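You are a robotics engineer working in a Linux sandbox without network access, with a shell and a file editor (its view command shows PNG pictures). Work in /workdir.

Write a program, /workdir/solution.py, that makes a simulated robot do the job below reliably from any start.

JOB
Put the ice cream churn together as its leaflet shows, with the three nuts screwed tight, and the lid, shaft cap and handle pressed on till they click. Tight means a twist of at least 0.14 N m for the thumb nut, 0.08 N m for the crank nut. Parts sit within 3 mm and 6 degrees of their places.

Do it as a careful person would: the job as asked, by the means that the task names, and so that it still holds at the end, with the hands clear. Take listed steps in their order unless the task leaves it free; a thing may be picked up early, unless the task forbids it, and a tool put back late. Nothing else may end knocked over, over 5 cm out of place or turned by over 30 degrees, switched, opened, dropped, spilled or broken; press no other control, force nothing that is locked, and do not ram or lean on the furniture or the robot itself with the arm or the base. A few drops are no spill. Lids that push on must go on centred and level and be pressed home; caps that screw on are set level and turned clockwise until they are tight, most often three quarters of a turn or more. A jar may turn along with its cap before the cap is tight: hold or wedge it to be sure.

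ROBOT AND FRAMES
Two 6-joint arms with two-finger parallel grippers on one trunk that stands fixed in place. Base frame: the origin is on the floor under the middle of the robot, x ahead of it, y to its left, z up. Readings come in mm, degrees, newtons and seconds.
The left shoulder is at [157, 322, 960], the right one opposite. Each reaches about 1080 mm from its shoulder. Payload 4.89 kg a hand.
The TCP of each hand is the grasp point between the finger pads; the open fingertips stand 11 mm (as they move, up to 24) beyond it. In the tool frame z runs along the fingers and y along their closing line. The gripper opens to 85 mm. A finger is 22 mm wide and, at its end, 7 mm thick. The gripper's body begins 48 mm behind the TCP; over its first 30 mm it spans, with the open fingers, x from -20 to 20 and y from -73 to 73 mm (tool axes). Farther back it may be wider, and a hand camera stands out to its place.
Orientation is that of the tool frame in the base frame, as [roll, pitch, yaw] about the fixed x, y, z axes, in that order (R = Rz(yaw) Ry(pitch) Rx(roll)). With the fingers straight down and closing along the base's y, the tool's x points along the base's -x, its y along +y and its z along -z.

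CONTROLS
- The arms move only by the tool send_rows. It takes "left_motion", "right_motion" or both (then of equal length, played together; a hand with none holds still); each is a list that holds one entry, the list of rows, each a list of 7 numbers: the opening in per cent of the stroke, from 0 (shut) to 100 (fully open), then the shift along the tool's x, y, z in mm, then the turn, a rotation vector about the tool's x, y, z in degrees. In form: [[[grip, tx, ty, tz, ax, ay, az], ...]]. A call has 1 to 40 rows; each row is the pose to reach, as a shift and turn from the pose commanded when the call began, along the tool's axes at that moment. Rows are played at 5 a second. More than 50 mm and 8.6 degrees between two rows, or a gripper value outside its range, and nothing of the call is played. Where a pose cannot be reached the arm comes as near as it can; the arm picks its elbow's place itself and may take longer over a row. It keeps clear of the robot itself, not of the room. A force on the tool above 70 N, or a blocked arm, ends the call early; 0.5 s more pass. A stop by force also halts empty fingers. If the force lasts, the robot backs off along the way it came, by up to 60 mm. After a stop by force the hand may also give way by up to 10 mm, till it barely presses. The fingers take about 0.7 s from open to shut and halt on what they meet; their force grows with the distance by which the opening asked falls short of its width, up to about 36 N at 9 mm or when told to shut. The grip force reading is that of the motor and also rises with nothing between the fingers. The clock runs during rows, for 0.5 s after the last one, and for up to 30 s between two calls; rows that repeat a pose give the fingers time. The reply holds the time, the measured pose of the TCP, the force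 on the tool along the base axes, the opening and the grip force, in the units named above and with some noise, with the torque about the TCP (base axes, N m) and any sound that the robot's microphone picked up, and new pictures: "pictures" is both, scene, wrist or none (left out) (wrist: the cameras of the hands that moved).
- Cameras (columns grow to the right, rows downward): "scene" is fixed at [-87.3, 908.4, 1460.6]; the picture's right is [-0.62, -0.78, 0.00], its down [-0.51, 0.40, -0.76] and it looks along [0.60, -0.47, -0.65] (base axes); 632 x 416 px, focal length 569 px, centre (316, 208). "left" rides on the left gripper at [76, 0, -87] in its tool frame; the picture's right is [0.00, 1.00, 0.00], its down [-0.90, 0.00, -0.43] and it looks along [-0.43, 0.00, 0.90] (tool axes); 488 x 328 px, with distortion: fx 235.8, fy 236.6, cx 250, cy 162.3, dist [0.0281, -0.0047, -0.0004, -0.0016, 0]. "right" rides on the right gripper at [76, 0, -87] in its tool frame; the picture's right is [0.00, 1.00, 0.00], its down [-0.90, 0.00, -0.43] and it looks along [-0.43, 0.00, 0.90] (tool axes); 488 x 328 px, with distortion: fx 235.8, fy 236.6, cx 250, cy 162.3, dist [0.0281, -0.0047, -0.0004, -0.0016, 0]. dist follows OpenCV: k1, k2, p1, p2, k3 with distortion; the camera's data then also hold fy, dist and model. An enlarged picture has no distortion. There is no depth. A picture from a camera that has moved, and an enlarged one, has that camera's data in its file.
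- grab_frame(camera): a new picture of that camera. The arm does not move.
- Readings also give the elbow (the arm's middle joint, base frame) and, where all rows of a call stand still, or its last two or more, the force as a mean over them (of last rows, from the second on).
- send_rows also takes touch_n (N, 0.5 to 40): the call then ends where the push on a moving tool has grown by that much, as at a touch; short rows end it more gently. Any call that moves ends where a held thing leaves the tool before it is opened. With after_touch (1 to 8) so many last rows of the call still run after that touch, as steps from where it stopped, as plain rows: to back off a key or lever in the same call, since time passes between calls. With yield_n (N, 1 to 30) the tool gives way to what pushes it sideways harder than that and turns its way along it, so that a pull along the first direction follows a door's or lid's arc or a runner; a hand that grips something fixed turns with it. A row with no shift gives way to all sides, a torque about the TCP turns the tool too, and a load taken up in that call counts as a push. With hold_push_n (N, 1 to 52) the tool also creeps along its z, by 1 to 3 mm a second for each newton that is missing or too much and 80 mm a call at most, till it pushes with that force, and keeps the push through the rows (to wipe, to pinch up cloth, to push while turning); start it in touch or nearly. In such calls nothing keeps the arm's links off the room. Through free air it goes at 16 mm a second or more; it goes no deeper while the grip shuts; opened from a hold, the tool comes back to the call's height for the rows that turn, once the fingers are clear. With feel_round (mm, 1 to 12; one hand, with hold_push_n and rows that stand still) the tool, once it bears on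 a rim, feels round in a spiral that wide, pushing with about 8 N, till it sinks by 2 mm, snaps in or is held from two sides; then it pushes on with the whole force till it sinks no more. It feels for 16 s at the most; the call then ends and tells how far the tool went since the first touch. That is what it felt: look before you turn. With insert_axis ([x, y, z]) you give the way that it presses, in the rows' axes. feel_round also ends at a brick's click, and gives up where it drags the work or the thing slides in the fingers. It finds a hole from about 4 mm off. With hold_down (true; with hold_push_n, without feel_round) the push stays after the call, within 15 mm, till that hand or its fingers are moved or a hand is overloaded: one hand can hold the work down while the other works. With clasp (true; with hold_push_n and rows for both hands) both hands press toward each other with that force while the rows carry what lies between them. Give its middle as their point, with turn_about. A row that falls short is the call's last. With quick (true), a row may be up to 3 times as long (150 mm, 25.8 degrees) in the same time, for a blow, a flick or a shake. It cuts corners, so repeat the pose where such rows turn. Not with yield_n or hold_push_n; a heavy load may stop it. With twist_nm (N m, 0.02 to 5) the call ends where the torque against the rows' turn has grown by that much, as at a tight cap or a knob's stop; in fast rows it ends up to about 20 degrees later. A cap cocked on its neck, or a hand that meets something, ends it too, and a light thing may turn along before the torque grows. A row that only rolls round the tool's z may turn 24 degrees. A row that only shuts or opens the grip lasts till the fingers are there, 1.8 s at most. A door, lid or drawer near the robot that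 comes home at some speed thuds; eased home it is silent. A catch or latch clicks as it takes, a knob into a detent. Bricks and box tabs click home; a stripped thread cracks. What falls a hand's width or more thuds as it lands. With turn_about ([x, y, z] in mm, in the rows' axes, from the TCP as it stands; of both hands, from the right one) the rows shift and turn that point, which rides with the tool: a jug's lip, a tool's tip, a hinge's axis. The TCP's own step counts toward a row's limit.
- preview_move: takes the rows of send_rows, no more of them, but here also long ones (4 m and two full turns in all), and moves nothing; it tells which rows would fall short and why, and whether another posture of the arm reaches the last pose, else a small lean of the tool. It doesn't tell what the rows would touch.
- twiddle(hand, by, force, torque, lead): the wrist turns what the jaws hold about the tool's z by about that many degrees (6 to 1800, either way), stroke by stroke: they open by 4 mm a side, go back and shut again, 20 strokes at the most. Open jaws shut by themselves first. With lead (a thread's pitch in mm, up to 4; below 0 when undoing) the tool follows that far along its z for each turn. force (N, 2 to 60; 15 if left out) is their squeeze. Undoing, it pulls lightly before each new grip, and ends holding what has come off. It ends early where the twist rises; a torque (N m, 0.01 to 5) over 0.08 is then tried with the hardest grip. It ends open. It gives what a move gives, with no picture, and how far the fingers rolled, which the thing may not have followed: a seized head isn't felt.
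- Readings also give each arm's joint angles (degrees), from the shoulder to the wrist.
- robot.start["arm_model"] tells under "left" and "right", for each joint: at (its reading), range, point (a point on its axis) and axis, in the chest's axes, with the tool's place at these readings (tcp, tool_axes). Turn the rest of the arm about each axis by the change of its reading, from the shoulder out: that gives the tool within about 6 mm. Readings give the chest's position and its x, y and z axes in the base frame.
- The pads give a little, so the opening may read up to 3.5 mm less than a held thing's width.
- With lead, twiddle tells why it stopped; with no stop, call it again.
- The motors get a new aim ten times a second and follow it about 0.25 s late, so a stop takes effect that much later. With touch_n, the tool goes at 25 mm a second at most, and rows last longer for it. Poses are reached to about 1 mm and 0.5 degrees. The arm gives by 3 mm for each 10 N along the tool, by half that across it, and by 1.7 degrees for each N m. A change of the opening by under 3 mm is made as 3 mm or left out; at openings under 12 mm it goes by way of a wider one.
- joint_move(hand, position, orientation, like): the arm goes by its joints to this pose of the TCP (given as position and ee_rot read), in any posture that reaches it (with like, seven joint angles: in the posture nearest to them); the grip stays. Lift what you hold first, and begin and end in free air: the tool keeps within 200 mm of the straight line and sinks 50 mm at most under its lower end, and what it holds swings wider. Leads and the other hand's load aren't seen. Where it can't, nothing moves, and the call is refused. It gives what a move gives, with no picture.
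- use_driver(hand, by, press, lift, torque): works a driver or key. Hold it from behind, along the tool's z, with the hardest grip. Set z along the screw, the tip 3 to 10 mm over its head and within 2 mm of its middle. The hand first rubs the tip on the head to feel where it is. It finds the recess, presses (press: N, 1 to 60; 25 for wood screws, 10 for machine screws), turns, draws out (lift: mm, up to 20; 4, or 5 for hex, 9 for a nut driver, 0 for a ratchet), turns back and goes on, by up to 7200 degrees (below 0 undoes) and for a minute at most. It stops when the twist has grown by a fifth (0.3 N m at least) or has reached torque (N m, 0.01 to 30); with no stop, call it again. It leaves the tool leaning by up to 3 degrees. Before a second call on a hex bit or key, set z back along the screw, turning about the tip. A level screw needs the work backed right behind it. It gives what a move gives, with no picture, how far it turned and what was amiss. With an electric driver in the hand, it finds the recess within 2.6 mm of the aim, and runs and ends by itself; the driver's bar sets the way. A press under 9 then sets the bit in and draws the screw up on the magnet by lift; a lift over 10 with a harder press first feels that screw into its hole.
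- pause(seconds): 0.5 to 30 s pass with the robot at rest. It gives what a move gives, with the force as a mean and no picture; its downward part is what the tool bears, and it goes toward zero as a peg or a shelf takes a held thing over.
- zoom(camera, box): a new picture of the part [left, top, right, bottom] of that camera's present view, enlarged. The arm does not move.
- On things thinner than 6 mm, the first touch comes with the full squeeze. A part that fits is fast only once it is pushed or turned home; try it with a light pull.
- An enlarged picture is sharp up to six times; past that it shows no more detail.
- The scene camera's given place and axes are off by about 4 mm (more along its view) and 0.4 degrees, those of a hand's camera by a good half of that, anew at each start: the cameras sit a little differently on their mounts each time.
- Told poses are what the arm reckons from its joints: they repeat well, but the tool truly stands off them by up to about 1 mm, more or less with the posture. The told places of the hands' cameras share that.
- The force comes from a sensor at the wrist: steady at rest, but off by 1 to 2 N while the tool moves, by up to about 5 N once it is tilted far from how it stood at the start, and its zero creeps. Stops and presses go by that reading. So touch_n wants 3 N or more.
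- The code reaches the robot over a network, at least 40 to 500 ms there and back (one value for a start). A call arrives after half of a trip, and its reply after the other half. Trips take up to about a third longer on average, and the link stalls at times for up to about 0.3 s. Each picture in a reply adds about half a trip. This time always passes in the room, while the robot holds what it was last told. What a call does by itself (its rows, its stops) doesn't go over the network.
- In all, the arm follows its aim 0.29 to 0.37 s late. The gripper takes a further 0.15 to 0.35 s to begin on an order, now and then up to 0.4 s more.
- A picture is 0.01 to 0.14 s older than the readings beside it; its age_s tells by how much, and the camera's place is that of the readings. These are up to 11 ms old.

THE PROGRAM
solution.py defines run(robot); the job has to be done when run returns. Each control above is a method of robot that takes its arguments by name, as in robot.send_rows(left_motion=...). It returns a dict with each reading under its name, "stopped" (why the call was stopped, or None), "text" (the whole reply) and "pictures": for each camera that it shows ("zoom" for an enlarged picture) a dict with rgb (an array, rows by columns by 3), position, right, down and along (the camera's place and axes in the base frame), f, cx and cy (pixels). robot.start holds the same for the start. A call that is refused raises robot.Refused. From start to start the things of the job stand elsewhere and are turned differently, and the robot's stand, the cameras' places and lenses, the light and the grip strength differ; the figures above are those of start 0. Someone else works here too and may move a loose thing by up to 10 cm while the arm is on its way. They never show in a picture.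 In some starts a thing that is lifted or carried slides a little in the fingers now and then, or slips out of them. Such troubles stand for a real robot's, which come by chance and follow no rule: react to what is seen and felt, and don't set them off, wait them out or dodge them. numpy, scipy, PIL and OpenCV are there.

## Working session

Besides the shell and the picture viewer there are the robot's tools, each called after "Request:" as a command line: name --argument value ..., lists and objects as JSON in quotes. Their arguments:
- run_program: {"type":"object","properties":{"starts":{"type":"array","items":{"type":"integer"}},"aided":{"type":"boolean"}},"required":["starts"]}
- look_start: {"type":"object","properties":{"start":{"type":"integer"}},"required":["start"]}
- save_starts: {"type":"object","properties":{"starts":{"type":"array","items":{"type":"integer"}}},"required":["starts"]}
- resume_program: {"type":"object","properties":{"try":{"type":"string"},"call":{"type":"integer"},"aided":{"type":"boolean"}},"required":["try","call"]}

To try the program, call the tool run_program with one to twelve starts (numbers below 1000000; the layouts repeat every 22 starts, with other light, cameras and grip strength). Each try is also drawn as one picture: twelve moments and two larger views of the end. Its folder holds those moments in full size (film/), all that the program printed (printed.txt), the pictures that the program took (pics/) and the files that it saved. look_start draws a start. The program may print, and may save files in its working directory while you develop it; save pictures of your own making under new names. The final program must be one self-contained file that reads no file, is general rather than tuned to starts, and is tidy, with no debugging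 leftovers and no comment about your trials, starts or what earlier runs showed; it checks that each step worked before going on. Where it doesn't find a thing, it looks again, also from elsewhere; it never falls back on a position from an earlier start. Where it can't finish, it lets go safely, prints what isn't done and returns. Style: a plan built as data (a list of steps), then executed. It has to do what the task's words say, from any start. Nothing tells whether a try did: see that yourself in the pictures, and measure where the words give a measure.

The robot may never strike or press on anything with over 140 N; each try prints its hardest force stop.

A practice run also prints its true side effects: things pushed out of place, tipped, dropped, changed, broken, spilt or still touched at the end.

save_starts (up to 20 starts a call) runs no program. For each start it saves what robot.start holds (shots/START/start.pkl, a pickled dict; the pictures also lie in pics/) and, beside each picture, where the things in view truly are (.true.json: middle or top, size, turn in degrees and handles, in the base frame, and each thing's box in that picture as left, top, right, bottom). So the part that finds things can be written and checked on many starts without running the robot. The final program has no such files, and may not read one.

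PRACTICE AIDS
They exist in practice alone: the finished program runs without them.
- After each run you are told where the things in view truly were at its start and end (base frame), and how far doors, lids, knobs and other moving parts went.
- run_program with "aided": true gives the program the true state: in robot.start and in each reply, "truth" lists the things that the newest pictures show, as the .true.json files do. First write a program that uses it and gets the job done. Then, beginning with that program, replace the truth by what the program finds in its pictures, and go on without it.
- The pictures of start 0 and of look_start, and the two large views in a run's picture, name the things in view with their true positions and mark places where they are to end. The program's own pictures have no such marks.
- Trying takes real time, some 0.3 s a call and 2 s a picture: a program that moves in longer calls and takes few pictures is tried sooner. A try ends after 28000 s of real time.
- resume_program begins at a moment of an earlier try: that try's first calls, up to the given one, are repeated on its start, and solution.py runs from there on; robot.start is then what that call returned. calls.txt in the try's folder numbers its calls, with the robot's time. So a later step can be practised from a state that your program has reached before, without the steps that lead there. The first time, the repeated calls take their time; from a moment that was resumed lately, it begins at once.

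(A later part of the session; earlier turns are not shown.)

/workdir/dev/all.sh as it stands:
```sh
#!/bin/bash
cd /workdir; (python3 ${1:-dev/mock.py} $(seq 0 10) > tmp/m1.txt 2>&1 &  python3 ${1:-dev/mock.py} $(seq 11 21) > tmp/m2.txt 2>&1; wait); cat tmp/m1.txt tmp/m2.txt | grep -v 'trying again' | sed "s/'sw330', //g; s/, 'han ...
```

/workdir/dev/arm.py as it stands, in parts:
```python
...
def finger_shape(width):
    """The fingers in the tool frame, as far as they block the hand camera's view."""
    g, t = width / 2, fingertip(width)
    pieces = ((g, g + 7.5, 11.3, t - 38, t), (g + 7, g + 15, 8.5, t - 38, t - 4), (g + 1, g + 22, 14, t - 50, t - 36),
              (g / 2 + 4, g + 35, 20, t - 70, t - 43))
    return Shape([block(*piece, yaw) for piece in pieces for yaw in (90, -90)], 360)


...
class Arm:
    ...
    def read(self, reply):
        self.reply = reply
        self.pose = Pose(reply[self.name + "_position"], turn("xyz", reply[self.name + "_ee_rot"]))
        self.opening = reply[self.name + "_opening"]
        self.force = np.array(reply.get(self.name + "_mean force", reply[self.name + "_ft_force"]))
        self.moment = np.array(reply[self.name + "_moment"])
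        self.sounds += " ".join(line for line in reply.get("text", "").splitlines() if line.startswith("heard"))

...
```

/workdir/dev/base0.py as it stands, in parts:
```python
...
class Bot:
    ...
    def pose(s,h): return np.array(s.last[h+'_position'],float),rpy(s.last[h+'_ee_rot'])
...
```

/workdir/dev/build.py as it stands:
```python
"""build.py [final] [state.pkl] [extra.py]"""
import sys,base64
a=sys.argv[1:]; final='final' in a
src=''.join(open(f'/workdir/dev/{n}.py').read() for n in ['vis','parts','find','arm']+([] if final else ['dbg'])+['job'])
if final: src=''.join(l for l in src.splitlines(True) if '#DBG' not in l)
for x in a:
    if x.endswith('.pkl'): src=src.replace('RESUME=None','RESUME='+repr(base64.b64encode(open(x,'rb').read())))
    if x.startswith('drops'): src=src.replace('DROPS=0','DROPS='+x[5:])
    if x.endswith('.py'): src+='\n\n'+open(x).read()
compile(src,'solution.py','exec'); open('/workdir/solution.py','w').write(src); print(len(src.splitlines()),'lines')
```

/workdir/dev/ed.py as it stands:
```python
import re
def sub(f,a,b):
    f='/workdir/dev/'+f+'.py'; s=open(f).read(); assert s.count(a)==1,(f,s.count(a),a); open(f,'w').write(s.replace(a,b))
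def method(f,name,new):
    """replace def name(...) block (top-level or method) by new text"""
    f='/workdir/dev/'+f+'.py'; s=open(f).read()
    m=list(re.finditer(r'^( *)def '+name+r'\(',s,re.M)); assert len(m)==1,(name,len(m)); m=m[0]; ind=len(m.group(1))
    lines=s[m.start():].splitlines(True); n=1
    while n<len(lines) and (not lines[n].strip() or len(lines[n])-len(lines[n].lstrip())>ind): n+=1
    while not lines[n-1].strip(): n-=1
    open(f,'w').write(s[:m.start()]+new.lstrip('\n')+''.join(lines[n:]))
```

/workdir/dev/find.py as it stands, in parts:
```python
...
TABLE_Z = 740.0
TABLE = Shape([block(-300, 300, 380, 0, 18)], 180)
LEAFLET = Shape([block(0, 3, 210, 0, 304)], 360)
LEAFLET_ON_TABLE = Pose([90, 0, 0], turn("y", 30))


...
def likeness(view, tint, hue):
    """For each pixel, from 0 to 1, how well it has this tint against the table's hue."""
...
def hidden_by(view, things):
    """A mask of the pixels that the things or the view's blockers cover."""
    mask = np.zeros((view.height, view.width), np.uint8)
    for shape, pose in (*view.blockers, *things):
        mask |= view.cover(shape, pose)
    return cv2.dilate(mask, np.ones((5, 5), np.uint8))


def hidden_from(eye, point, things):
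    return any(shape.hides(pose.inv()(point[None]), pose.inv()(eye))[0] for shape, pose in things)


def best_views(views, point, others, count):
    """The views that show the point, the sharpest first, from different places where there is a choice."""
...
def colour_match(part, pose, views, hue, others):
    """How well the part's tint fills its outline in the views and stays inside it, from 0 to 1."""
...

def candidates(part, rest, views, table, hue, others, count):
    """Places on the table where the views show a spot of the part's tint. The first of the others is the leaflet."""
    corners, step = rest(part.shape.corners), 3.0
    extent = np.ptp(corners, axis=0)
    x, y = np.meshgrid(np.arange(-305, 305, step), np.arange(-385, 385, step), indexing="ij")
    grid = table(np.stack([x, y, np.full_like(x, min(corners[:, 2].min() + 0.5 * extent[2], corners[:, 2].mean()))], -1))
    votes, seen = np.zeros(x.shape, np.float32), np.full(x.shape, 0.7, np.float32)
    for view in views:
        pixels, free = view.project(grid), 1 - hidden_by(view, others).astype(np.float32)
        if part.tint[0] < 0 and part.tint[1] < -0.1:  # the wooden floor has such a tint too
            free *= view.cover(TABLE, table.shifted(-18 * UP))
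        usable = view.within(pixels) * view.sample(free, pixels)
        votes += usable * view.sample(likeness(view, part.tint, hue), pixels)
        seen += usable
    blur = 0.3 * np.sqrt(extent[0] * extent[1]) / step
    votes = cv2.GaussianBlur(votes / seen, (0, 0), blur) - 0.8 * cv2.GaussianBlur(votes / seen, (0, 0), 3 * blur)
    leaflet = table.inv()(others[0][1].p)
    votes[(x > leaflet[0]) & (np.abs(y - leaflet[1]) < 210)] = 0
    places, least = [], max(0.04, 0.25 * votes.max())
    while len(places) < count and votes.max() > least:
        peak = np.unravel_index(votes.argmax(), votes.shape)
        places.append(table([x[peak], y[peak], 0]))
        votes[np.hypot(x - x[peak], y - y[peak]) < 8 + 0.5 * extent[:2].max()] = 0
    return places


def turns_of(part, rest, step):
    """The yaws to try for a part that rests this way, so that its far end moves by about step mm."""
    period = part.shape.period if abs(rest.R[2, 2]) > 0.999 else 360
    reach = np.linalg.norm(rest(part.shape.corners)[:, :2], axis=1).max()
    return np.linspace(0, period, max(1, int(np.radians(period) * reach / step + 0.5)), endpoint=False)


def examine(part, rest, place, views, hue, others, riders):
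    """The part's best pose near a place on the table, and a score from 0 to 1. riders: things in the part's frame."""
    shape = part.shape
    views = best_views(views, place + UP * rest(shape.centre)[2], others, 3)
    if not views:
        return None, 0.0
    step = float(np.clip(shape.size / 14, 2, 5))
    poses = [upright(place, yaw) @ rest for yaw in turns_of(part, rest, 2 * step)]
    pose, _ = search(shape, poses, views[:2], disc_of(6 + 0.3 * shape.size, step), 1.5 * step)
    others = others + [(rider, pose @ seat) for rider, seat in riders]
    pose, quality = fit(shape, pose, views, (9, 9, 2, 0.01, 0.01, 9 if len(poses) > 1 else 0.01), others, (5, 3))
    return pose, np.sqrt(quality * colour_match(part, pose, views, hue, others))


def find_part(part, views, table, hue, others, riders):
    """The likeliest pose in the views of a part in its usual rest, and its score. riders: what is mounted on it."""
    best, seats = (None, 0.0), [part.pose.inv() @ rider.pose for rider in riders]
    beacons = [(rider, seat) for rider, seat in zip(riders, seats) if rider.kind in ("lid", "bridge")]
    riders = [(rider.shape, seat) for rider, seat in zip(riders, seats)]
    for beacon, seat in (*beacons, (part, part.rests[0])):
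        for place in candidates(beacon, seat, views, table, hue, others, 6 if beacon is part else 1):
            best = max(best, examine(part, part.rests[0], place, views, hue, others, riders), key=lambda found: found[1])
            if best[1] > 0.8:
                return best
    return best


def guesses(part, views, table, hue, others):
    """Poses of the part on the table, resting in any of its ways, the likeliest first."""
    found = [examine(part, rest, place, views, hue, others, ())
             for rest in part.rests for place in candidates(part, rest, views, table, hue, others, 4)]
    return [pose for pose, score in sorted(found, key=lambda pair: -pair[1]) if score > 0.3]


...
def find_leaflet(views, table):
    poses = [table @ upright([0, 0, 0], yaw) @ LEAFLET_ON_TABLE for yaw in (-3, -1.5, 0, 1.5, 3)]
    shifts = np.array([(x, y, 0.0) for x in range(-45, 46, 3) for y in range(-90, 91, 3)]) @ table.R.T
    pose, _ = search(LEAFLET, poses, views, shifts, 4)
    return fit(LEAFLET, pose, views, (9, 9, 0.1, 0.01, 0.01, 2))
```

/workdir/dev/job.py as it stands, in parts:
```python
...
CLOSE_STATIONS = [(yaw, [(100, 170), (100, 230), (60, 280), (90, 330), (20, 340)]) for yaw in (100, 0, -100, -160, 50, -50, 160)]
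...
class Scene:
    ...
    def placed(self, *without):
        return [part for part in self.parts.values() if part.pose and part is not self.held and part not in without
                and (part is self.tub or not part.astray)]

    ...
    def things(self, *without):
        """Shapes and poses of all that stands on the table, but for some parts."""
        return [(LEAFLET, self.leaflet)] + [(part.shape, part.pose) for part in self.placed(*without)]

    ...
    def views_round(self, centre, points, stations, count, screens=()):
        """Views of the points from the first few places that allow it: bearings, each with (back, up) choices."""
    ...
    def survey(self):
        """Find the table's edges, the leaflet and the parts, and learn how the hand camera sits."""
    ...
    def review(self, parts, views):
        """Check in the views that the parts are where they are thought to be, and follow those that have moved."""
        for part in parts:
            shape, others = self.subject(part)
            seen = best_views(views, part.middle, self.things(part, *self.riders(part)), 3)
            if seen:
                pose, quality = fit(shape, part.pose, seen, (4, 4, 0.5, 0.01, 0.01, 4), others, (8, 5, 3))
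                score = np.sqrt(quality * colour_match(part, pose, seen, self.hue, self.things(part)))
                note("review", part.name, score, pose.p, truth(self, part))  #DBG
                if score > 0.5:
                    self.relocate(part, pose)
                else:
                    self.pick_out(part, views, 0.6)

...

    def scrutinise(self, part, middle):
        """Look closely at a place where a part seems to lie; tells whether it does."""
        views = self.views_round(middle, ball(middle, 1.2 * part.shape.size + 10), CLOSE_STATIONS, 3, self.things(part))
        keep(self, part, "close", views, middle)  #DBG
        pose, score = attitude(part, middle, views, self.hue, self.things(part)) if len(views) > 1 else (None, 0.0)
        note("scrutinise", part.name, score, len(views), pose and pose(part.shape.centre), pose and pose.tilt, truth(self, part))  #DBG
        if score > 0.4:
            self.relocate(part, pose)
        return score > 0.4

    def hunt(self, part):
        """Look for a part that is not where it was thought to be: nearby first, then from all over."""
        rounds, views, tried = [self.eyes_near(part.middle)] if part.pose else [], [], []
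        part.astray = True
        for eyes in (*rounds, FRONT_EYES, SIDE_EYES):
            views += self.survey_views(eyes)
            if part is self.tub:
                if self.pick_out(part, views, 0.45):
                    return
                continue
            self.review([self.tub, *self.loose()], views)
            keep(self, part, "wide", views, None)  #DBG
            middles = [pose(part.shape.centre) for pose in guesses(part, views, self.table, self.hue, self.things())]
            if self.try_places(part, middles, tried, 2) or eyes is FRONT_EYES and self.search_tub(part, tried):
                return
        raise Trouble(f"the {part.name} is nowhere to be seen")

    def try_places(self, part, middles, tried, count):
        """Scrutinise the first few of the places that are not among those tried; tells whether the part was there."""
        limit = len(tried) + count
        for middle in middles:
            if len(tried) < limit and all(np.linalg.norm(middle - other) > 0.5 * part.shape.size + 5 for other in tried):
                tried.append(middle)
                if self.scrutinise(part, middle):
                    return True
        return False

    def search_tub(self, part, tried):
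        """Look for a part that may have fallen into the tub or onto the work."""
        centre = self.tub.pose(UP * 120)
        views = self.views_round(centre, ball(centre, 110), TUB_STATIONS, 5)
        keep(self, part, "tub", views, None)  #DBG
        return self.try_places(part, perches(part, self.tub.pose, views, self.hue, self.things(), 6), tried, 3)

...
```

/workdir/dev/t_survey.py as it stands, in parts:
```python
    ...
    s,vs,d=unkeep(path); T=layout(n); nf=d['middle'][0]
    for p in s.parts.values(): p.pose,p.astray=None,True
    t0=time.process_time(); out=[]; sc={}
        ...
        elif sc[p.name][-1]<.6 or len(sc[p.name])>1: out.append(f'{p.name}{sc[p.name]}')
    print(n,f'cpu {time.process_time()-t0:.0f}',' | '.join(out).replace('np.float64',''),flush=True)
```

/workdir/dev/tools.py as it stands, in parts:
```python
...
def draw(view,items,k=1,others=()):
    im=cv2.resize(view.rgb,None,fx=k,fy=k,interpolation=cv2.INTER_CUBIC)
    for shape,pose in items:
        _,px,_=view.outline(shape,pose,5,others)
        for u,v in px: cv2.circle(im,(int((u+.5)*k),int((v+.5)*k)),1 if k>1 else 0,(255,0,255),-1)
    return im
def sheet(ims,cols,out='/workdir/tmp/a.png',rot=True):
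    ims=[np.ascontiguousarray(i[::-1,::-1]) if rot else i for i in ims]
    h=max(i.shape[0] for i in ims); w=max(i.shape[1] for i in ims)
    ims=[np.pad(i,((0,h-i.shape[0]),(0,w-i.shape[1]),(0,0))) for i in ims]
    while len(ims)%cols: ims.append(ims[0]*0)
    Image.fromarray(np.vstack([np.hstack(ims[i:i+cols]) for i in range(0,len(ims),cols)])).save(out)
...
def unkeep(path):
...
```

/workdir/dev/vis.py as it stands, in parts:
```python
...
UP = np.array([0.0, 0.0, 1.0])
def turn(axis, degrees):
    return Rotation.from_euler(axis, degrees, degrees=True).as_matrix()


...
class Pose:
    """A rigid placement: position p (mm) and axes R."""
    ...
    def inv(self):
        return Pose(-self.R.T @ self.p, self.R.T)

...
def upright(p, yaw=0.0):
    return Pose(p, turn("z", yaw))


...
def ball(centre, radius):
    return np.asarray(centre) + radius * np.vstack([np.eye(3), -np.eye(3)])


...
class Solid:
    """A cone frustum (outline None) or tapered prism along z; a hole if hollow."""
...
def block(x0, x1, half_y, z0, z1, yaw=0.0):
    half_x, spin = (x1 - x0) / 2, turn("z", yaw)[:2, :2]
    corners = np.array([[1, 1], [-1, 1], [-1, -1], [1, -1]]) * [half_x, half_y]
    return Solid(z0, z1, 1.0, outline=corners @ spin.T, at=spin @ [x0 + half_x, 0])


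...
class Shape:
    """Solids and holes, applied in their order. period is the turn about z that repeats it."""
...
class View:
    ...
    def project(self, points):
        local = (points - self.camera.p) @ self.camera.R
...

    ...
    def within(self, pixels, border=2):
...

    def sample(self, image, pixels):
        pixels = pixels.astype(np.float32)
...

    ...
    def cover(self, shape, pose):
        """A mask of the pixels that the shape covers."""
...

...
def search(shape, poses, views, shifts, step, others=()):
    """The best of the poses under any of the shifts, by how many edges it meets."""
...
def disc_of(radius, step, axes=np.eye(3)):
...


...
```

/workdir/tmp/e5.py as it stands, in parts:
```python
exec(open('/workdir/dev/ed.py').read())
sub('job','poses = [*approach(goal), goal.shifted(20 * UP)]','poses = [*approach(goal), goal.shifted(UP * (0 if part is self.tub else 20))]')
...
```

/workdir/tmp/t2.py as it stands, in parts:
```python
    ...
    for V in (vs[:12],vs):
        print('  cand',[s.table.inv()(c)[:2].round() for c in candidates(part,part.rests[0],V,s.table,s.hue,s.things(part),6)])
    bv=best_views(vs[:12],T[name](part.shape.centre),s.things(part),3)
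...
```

View /workdir/tmp/a.png

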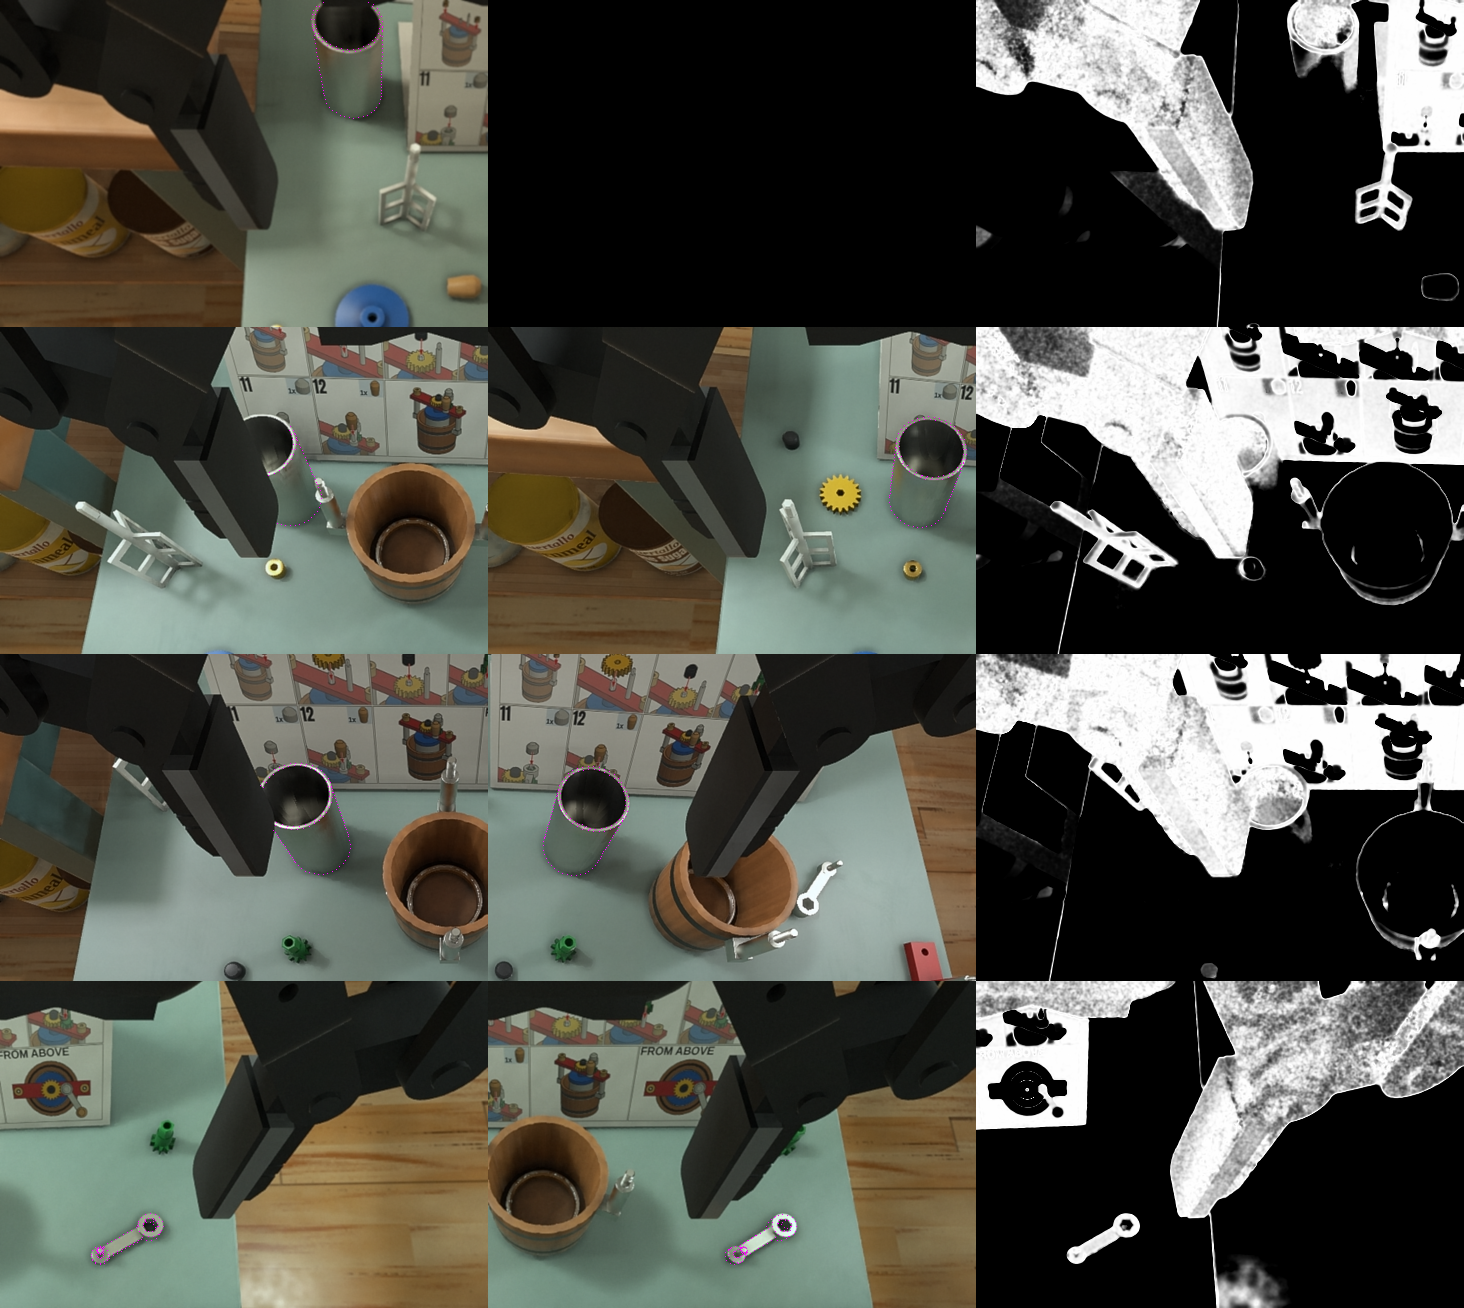

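```bash
cd /workdir; cat > tmp/t3.py <<'EOF'
exec(open('/workdir/dev/tools.py').read())
ims=[]
for n in (45,53,61):
    s,vs,d=unkeep(glob.glob(f'/workdir/runs/019_start{n}/keep*survey.pkl')[0])
    L=s.table.inv()(s.leaflet.p); print(n,L,len(vs))
    foot=upright(s.leaflet.p,s.table.yaw)
    for side in (-1,1):
        pt=foot([130,side*212,30])
        bv=sorted([v for v in vs if v.within(v.project(pt),30) and not hidden_from(v.camera.p,pt,v.blockers)],key=lambda v:-side*s.table.inv()(v.camera.p)[1])
        if bv: ims.append(draw(bv[0],[(LEAFLET,s.leaflet),(Shape([block(0,160,212,0,2)],360),foot)]))
sheet(ims,2)
EOF
python3 tmp/t3.py
```

```text
45 [93.05 -0.16  0.  ] 24
53 [ 85.64 -17.57  -0.  ] 24
61 [90.07 -0.73 -0.  ] 24
```

View /workdir/tmp/a.png

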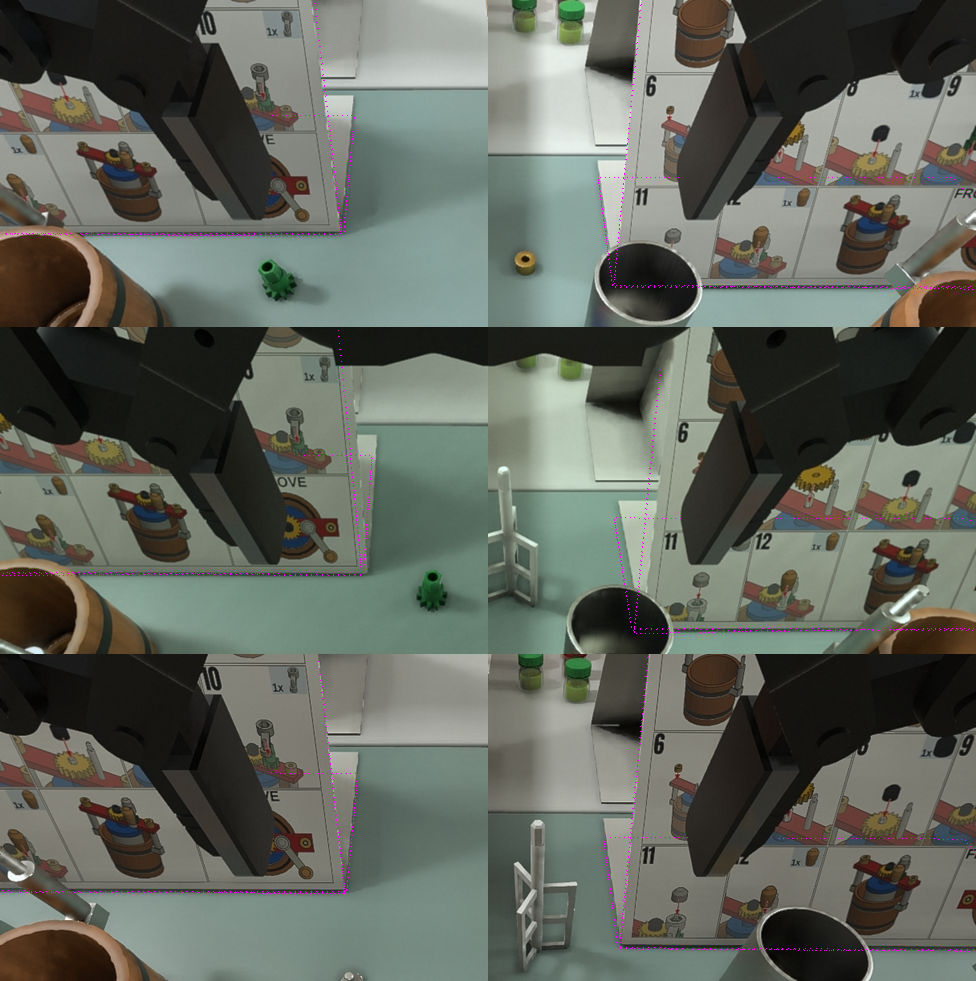

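```bash
cd /workdir; cat > tmp/t3.py <<'EOF'
exec(open('/workdir/dev/tools.py').read())
ims=[]
for n in (45,53,58):
    s,vs,d=unkeep(glob.glob(f'/workdir/runs/019_start{n}/keep*survey.pkl')[0])
    y,z=np.meshgrid(np.arange(240,-240,-.5),np.arange(200,-10,-.5))
    g=s.leaflet(np.stack([0*y,y,z],-1)); acc=[];
    for v in vs:
        px=v.project(g); ok=v.within(px)&(v.sample(hidden_by(v,[p for p in s.things()[1:]]),px)==0)
        im=v.sample(v.rgb,px).astype(float); im[~ok]=np.nan; acc.append(im)
    im=np.nan_to_num(np.nanmedian(acc,0)).astype(np.uint8)
    for yy in (-210,210): im[::6,int((240-yy)*2)]=(255,0,255)
    im[400,::6]=(255,0,255)
    ims.append(im)
    gray=im.mean(-1); prof=np.median(gray[250:380],0); dd=cv2.GaussianBlur(prof[None],(0,0),4)[0]-prof
    from scipy.signal import find_peaks
    print(n,[240-i/2 for i in find_peaks(dd,height=4)[0]])
    prof=np.median(gray[:,100:860],1); dd=cv2.GaussianBlur(prof[None],(0,0),4)[0]-prof
    print(n,[200-i/2 for i in find_peaks(dd,height=4)[0]])
sheet(ims,1,rot=False)
EOF
python3 tmp/t3.py 2>&1 | grep -v Warn | sed 's/np.float64//g'
```

```text
  im=np.nan_to_num(np.nanmedian(acc,0)).astype(np.uint8)
45 [(214.0), (213.0), (208.5), (201.0), (166.0), (160.5), (157.5), (156.5), (121.0), (119.0), (109.0), (93.0), (76.5), (73.0), (72.0), (41.5), (40.5), (5.0), (1.5), (0.0), (-41.0), (-45.5), (-80.0), (-113.5), (-158.0), (-169.0), (-173.0), (-199.5), (-211.5)]
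45 [(150.5), (131.0), (99.5), (89.0), (81.5), (79.5), (44.5), (43.0), (31.0), (21.5), (11.0), (1.5), (0.5), (-1.0)]
53 [(224.5), (206.0), (200.5), (193.0), (160.5), (159.0), (149.5), (148.0), (147.0), (111.5), (67.0), (34.5), (-4.0), (-5.5), (-47.0), (-50.0), (-88.0), (-122.0), (-123.5), (-166.5), (-171.5), (-177.0), (-181.0), (-207.5), (-209.0), (-219.0), (-224.0)]
53 [(161.5), (129.5), (100.0), (48.5), (47.0), (40.0), (1.5), (0.5), (-0.5)]
58 [(213.5), (200.5), (166.0), (155.5), (118.5), (109.0), (103.0), (76.5), (72.5), (41.5), (2.5), (-41.0), (-45.5), (-79.5), (-114.5), (-153.0), (-154.5), (-159.5), (-165.0), (-171.5), (-174.0), (-186.5), (-200.0), (-213.0)]
58 [(153.5), (138.0), (98.0), (43.5), (23.5), (8.0), (-1.5)]
```

View /workdir/tmp/a.png

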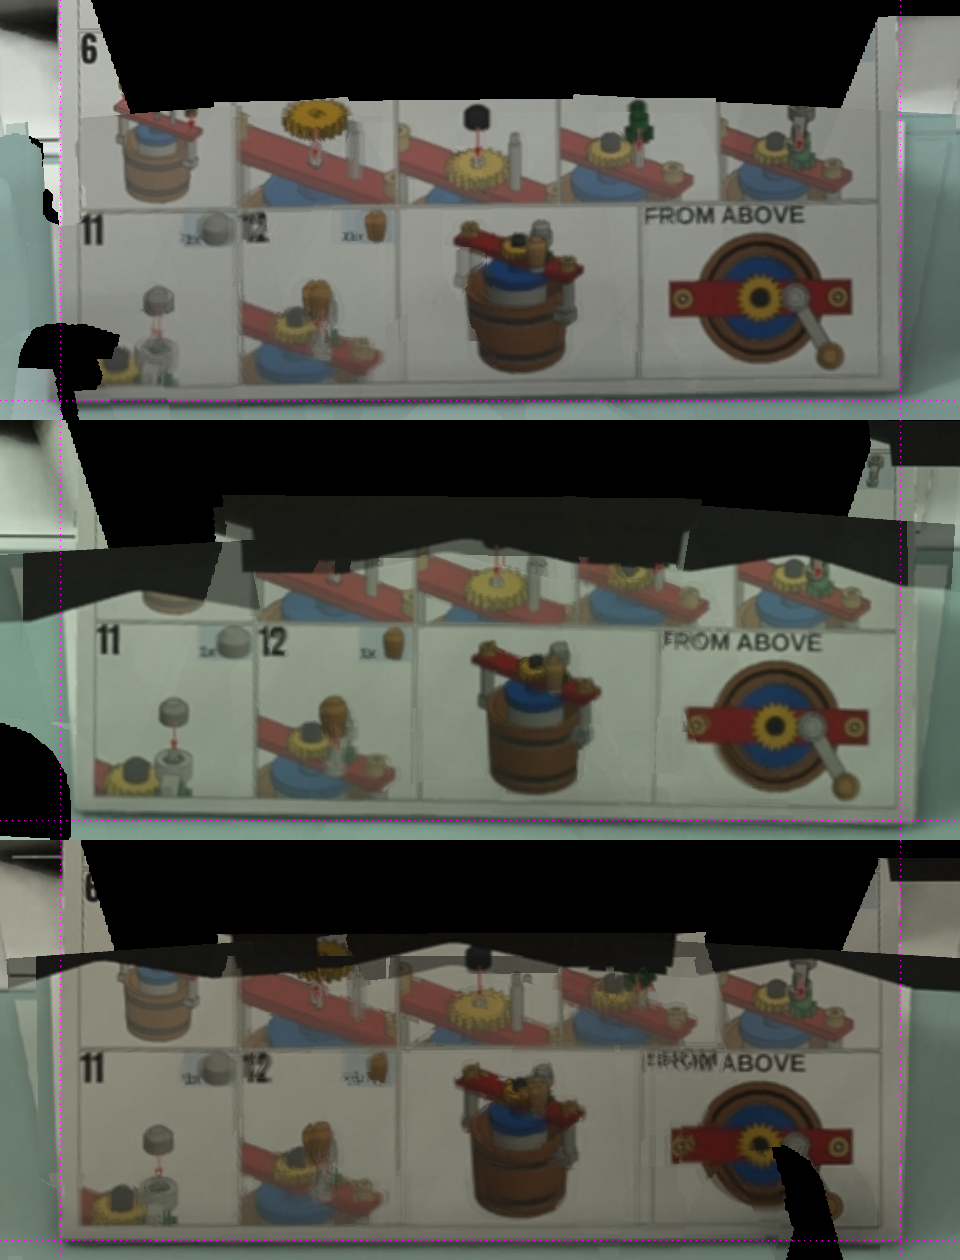

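```bash
cd /workdir; cat > tmp/e.py <<'EOF'
exec(open('/workdir/dev/ed.py').read())
sub('find','''LEAFLET = Shape([block(0, 3, 210, 0, 304)], 360)
LEAFLET_ON_TABLE = Pose([90, 0, 0], turn("y", 30))
''','''LEAFLET = Shape([block(0, 3, 210, 0, 304), block(-0.5, 0, 200, 10, 99), block(-0.5, 0, 200, 99, 188)], 360)
LEAFLET_ON_TABLE = Pose([90, 0, 0], turn("y", 30))
STAND = Shape([block(0, 200, 214, 0, 2)], 360)  # the plate behind the leaflet's foot
''')
sub('find','for yaw in (-3, -1.5, 0, 1.5, 3)]','for yaw in np.arange(-3, 3.1, 0.75)]')
method('find','candidates','''
def candidates(part, rest, views, table, hue, others, count):
    """Places on the table where the views show a spot of the part's tint."""
    corners, step = rest(part.shape.corners), 3.0
    extent = np.ptp(corners, axis=0)
    x, y = np.meshgrid(np.arange(-305, 305, step), np.arange(-385, 385, step), indexing="ij")
    grid = table(np.stack([x, y, np.full_like(x, min(corners[:, 2].min() + 0.5 * extent[2], corners[:, 2].mean()))], -1))
    votes, seen = np.zeros(x.shape, np.float32), np.full(x.shape, 0.7, np.float32)
    for view in views:
        top = cv2.erode(view.cover(TABLE_TOP, table), np.ones((5, 5), np.uint8))
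        pixels, free = view.project(grid), (top > hidden_by(view, others)).astype(np.float32)
        usable = view.within(pixels) * view.sample(free, pixels)
        votes += usable * view.sample(likeness(view, part.tint, hue), pixels)
        seen += usable
    blur = 0.3 * np.sqrt(extent[0] * extent[1]) / step
    votes = cv2.GaussianBlur(votes / seen, (0, 0), blur) - 0.8 * cv2.GaussianBlur(votes / seen, (0, 0), 3 * blur)
    places, least = [], max(0.04, 0.25 * votes.max())
    while len(places) < count and votes.max() > least:
        peak = np.unravel_index(votes.argmax(), votes.shape)
        places.append(table([x[peak], y[peak], 0]))
        votes[np.hypot(x - x[peak], y - y[peak]) < 8 + 0.5 * extent[:2].max()] = 0
    return places


def outlines(part, views, table, others, count):
    """Places on the table where the views show the edges of a round part that stands upright."""
    found = []
    for place in (table([x, y, 0]) for x in range(-260, 261, 65) for y in range(-330, 331, 66)):
        seen = best_views(views, place + UP * part.shape.height, others, 2)
        found += [search(part.shape, [upright(place)], seen, disc_of(48, 4), 6)] if seen else []
    return [pose.p for pose, _ in sorted(found, key=lambda pair: -pair[1])[:count]]


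def places_of(part, rest, views, table, hue, others, count):
    """Where the part may rest so. The canister mirrors the table, and upright it shows little of its own tint."""
    if part.kind == "canister" and rest is part.rests[0]:
        return outlines(part, views, table, others, count)
    return candidates(part, rest, views, table, hue, others, count)


def confidence(part, pose, quality, views, hue, others):
    """From 0 to 1, how well edges and tint agree with a pose; the canister's edges may speak alone."""
    return max(np.sqrt(quality * colour_match(part, pose, views, hue, others)), (quality - 0.1) * (part.kind == "canister"))
''')
sub('find','TABLE = Shape([block(-300, 300, 380, 0, 18)], 180)\n','TABLE = Shape([block(-300, 300, 380, 0, 18)], 180)\nTABLE_TOP = Shape([block(-300, 300, 380, 0, 0.1)], 180)\n')
sub('find','disc_of(6 + 0.3 * shape.size, step), 1.5 * step)','disc_of(6 + min(0.6 * shape.size, 36), step), 1.5 * step)')
sub('find','return pose, np.sqrt(quality * colour_match(part, pose, views, hue, others))','return pose, confidence(part, pose, quality, views, hue, others)')
sub('find','for place in candidates(beacon, seat,','for place in places_of(beacon, seat,')
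sub('find','for place in candidates(part, rest, views, table, hue, others, 4)]','for place in places_of(part, rest, views, table, hue, others, 4)]')
sub('job','score = np.sqrt(quality * colour_match(part, pose, seen, self.hue, self.things(part)))','score = confidence(part, pose, quality, seen, self.hue, self.things(part))')
sub('job','''        return [(LEAFLET, self.leaflet)] + [(part.shape, part.pose) for part in self.placed(*without)]''','''        furniture = [(LEAFLET, self.leaflet), (STAND, upright(self.leaflet.p, self.leaflet.yaw))]
        return furniture + [(part.shape, part.pose) for part in self.placed(*without)]''')
EOF
python3 tmp/e.py
sed -i 's/    for p in s.parts.values(): p.pose,p.astray=None,True/    L0=s.leaflet; s.leaflet,lq=find_leaflet(vs[:nf],s.table); print("  leaflet",s.table.inv()(s.leaflet.p-L0.p+s.table.p).round(1),round(s.leaflet.yaw-L0.yaw,1),round(lq,2))\n&/' dev/t_survey.py
(python3 dev/t_survey.py 44 45 46 53 > tmp/s1.txt 2>&1 & python3 dev/t_survey.py 54 56 58 61 > tmp/s2.txt 2>&1; wait); cat tmp/s1.txt tmp/s2.txt
```

```text
  leaflet [-1.7  0.7  0. ] -0.9 0.73
44 cpu 9 
  leaflet [-1.9 -1.   0. ] 0.7 0.72
45 cpu 9 
  leaflet [-0.6 -0.8  0. ] 0.4 0.6
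46 cpu 13 canister[(0.51)]
  leaflet [-1.8 -7.2  0. ] -1.2 0.71
53 cpu 10 dasher[(0.07), (0.85)]
  leaflet [-2.7  0.1 -0. ] 0.5 0.72
54 cpu 9 
  leaflet [-2.  -1.5 -0. ] 0.6 0.59
56 cpu 9 
  leaflet [-4.   0.5  0. ] -0.3 0.67
58 cpu 8 
  leaflet [0.5 0.9 0. ] -0.2 0.68
61 cpu 8 
```

```bash
cd /workdir; cat > tmp/t3.py <<'EOF'
exec(open('/workdir/dev/tools.py').read())
ims=[]
for n in (45,53,58,61):
    s,vs,d=unkeep(glob.glob(f'/workdir/runs/019_start{n}/keep*survey.pkl')[0])
    for v in (vs[5],vs[7]):
        palm=Shape([Solid(-100,-61,37.5)],360)
        im=v.rgb.copy()
        for sh,col in ((v.blockers[0][0],(255,0,255)),(palm,(0,255,255))):
            m=v.cover(sh,v.tool); im[cv2.morphologyEx(m,cv2.MORPH_GRADIENT,np.ones((2,2)))>0]=col
        ims.append(np.clip(im*1.5,0,255).astype(np.uint8)[160:])
sheet(ims,2)
EOF
python3 tmp/t3.py 2>&1 | grep -v Warn | sed 's/np.float64//g'
```

```text
(no output)
```

View /workdir/tmp/a.png

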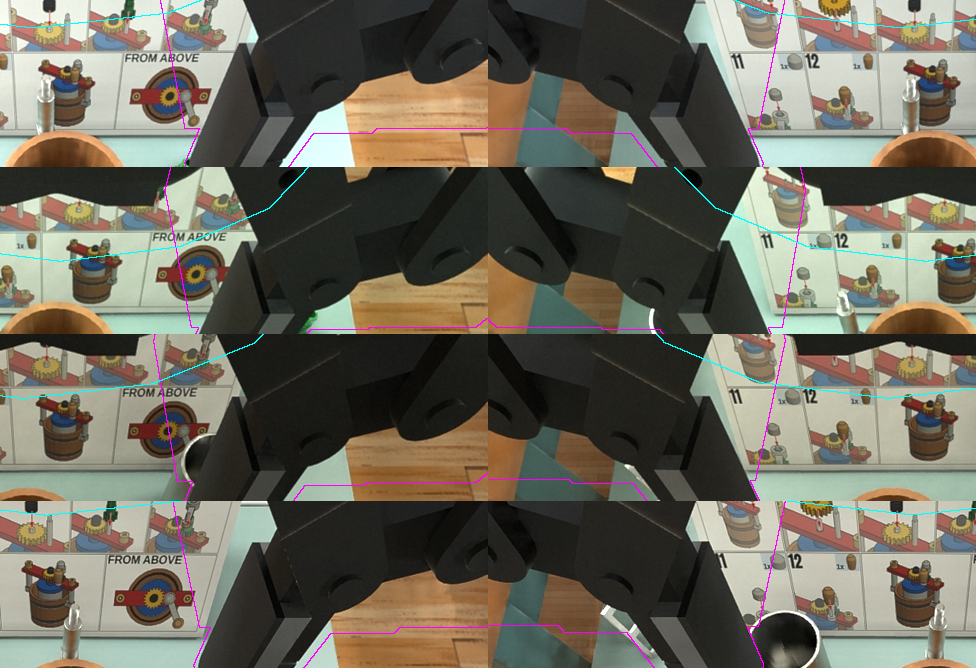

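```bash
cd /workdir; cat > tmp/e.py <<'EOF'
exec(open('/workdir/dev/ed.py').read())
sub('arm','''    return Shape([block(*piece, yaw) for piece in pieces for yaw in (90, -90)], 360)''','''    return Shape([Solid(-100, -67, 37.5), *[block(*piece, yaw) for piece in pieces for yaw in (90, -90)]], 360)''')
sub('arm','"""The fingers in the tool frame, as far','"""The palm and the fingers in the tool frame, as far')
sub('job','''    def scrutinise(self, part, middle):
        """Look closely at a place where a part seems to lie; tells whether it does."""
        views = self.views_round(middle, ball(middle, 1.2 * part.shape.size + 10), CLOSE_STATIONS, 3, self.things(part))
''','''    def scrutinise(self, part, middle, wide):
        """Look closely at a place where the wide views seem to show a part; tells whether it lies there."""
        views = self.views_round(middle, ball(middle, 1.2 * part.shape.size + 10), CLOSE_STATIONS, 3, self.things(part))
        views += best_views(wide, middle, self.things(part), max(0, 2 - len(views)))
''')
sub('job','self.try_places(part, middles, tried, 2)','self.try_places(part, middles, views, tried, 2)')
sub('job','def try_places(self, part, middles, tried, count):','def try_places(self, part, middles, wide, tried, count):')
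sub('job','if self.scrutinise(part, middle):','if self.scrutinise(part, middle, wide):')
sub('job','self.hue, self.things(), 6), tried, 3)','self.hue, self.things(), 6), views, tried, 3)')
EOF
python3 tmp/e.py; cat dev/mock.py | head -100; python3 dev/build.py; nohup dev/all.sh > tmp/all.txt 2>&1 &
```

```text
"""dry run of the plan with perfect vision: python3 dev/mock.py starts..."""
import sys
exec(open('/workdir/dev/tools.py').read())
VERB='v' in sys.argv
def note(*a):
    if VERB: print('>>',*map(_f_,a))
def log(*a): pass
def show(*a): pass
def colour_match(*a): return 1.0
def fit(shape,pose,*a,**k): return pose,.9
class V:
    def __init__(s): s.blockers=[]; s.tool=Pose()
class Robot:
    class Refused(Exception): pass
    def __init__(s,n):
        s.start=pickle.load(open(f'/workdir/shots/{n}/start.pkl','rb')); s.t=0; s.calls=0; s.pics=0
        s.pose={h:Pose(s.start[h+'_position'],turn('xyz',s.start[h+'_ee_rot'])) for h in('left','right')}
        s.open=85.; s.floor=-1; s.between=0; s.twist=None; s.mz=0; s.text=''; s.fz=0; s.travel=0
    def reply(s,stopped=None):
        r={'stopped':stopped,'text':s.text,'time_s':s.t}
        for h,p in s.pose.items():
            r.update({h+'_position':p.p,h+'_ee_rot':Rotation.from_matrix(p.R).as_euler('xyz',degrees=True),h+'_opening':s.open,h+'_ft_force':[0,0,s.fz],h+'_moment':[0,0,s.mz]})
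        return r
    def pause(s,seconds): s.t+=seconds+.3; s.calls+=1; return s.reply()
    def send_rows(s,left_motion=None,right_motion=None,quick=False,touch_n=None,twist_nm=None,**k):
        h='left' if left_motion else 'right'; rows=(left_motion or right_motion)[0]; base=s.pose[h]; last=base; s.calls+=1; s.t+=.8
        assert 0<len(rows)<=40
        ps=[base@Pose(r[1:4],from_rotvec(r[4:])) for r in rows]
        for a,b in zip([base]+ps,ps):
            d,an=apart(a,b); rv=rotvec(a.R.T@b.R); m=3 if quick else 1
            lim=8.6*m if np.hypot(*rv[:2])>.05 or d>.5 else max(24,8.6*m)
            assert d<=50*m and an<=lim,('row too long',d,an,quick)
        for r,p in zip(rows,ps):
            d,_=apart(last,p); s.t+=max(.2,d/25 if touch_n else 0)
            if h=='left':
                if s.f.arm.spare(p)<-3: print('   out of reach',s.f.arm.spare(p),p.p,s.label)
                if s.f.held: s.travel+=d
                s.open=max(r[0]*.85,s.between)
                if touch_n and p.p[2]<s.floor:
                    s.pose[h]=Pose([*p.p[:2],s.floor],p.R); return s.reply('touch row\'s line')
                if not touch_n and p.p[2]<s.floor-8: s.text='heard: snap'
                if s.twist is not None and r[0]==0:
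                    s.twist-=max(0,-wrap(p.yaw-last.yaw))
                    if s.twist<0:
                        s.mz=.3 if not twist_nm else 0
                        if twist_nm: s.pose[h]=p; return s.reply('twist')
            s.pose[h]=last=p
        r=s.reply(); s.text=''; return r
class Mock(Fitter):
    def measure(s,part,*a,**k): return part.pose,.9
    def check_hold(s): s.arm.robot.pics+=1
    def hunt(s,part): raise RuntimeError('hunt '+part.name)
    def close_on(s,part,g):
        r=s.arm.robot; r.between=g.width-1; tool=g.tool; s.log.append(part.name+(f'/{180-(part.pose@tool).tilt:.0f}' if (part.pose@tool).tilt<179 else '')+('*' if g.width!=part.grip.width else ''))
        super().close_on(part,g)
        if part is s.tub: r.between=0; s.log.append('DRAG from %s'%s.tub.pose.p.round())
    def let_go(s,slack): super().let_go(slack); s.arm.robot.between=0; s.arm.robot.floor=-1
    def set_down(s,place): s.arm.robot.floor=(place@s.hold.inv()).p[2]; super().set_down(place)
    def insert(s,step,seat):
        s.arm.robot.floor=(seat@s.hold.inv()).p[2]+step.stand; super().insert(step,seat); s.parts[step.part].pose=seat.shifted(UP*step.stand)
    def press(s,step,part):
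        s.arm.robot.floor=s.top_of(part)[2]+fingertip(12); super().press(step,part); s.arm.robot.floor=-1
    def screw(s,step,part):
        r=s.arm.robot; r.between=part.grip.width; r.twist=step.stand/step.pitch*360; super().screw(step,part); r.twist=None; r.between=0; r.mz=0
    def sweep(s,*a): w=super().sweep(*a); s.log.append(f'sw{w[1]-w[0]}'); return w
    def take_stock(s,*a): raise RuntimeError('trouble')
    def offset(s,step,part):
        part.pose=Pose(s.seats(step)[0].p,part.pose.R); return super().offset(step,part)
def look(s,points): s.robot.pics+=1; return V()
Arm.look=look
def setup(n):
    r=Robot(n); f=Mock(r); r.f=f; f.log=[]; r.label=''
    L=pickle.load(open('/workdir/tmp/leaf.pkl','rb'))[n%22]; f.table=Pose(*L[:2]); f.leaflet=Pose(*L[2:])
    seen={}
    for c in('scene','left','right'):
        d=json.load(open(f'/workdir/shots/{n}/pics/000_{c}.true.json'))
        for t in d['things']: seen[t['name'],tuple(t['centre'])]=t
    for t in seen.values():
        name,pose=truth_pose(t)
        if name=='thumb nut': name='second thumb nut' if f.parts['first thumb nut'].pose else 'first thumb nut'
        if name in f.parts: f.parts[name].pose,f.parts[name].astray=pose,False
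    for p in f.parts.values():
        if p.pose is None:
            p.pose=f.table@upright([0,0,0]); p.pose=upright(f.spots(p,f.table.p,.02)[3])@p.rests[0]; p.astray=False; f.log.append('(no '+p.name+')')
    f.arm.play(f.arm.line(f.arm.aim,f.raised(Pose(f.table([-200,0,300]),tool_axes(f.table.yaw)),180)))
    return r,f
def dry(n,prep=None):
    r,f=setup(n); t=time.process_time()
    if prep: prep(f)
    try:
        for step in STEPS: r.label=step.part; f.mount(step)
        r.label='turn'; f.turn_crank(); res='OK'
    except (Trouble,RuntimeError) as e: res='FAIL '+r.label+': '+str(e)
    print(n,res,f't{r.t:.0f} calls{r.calls} pics{r.pics} carry{r.travel:.0f} cpu{time.process_time()-t:.0f}',[x for x in f.log if x not in f.parts],f.tub.pose.p[:2].round(),flush=True)
    return f
if sys.argv[0].endswith('mock.py'):
    for n in sys.argv[1:]:
        if n.isdigit(): dry(int(n))
2209 lines
```

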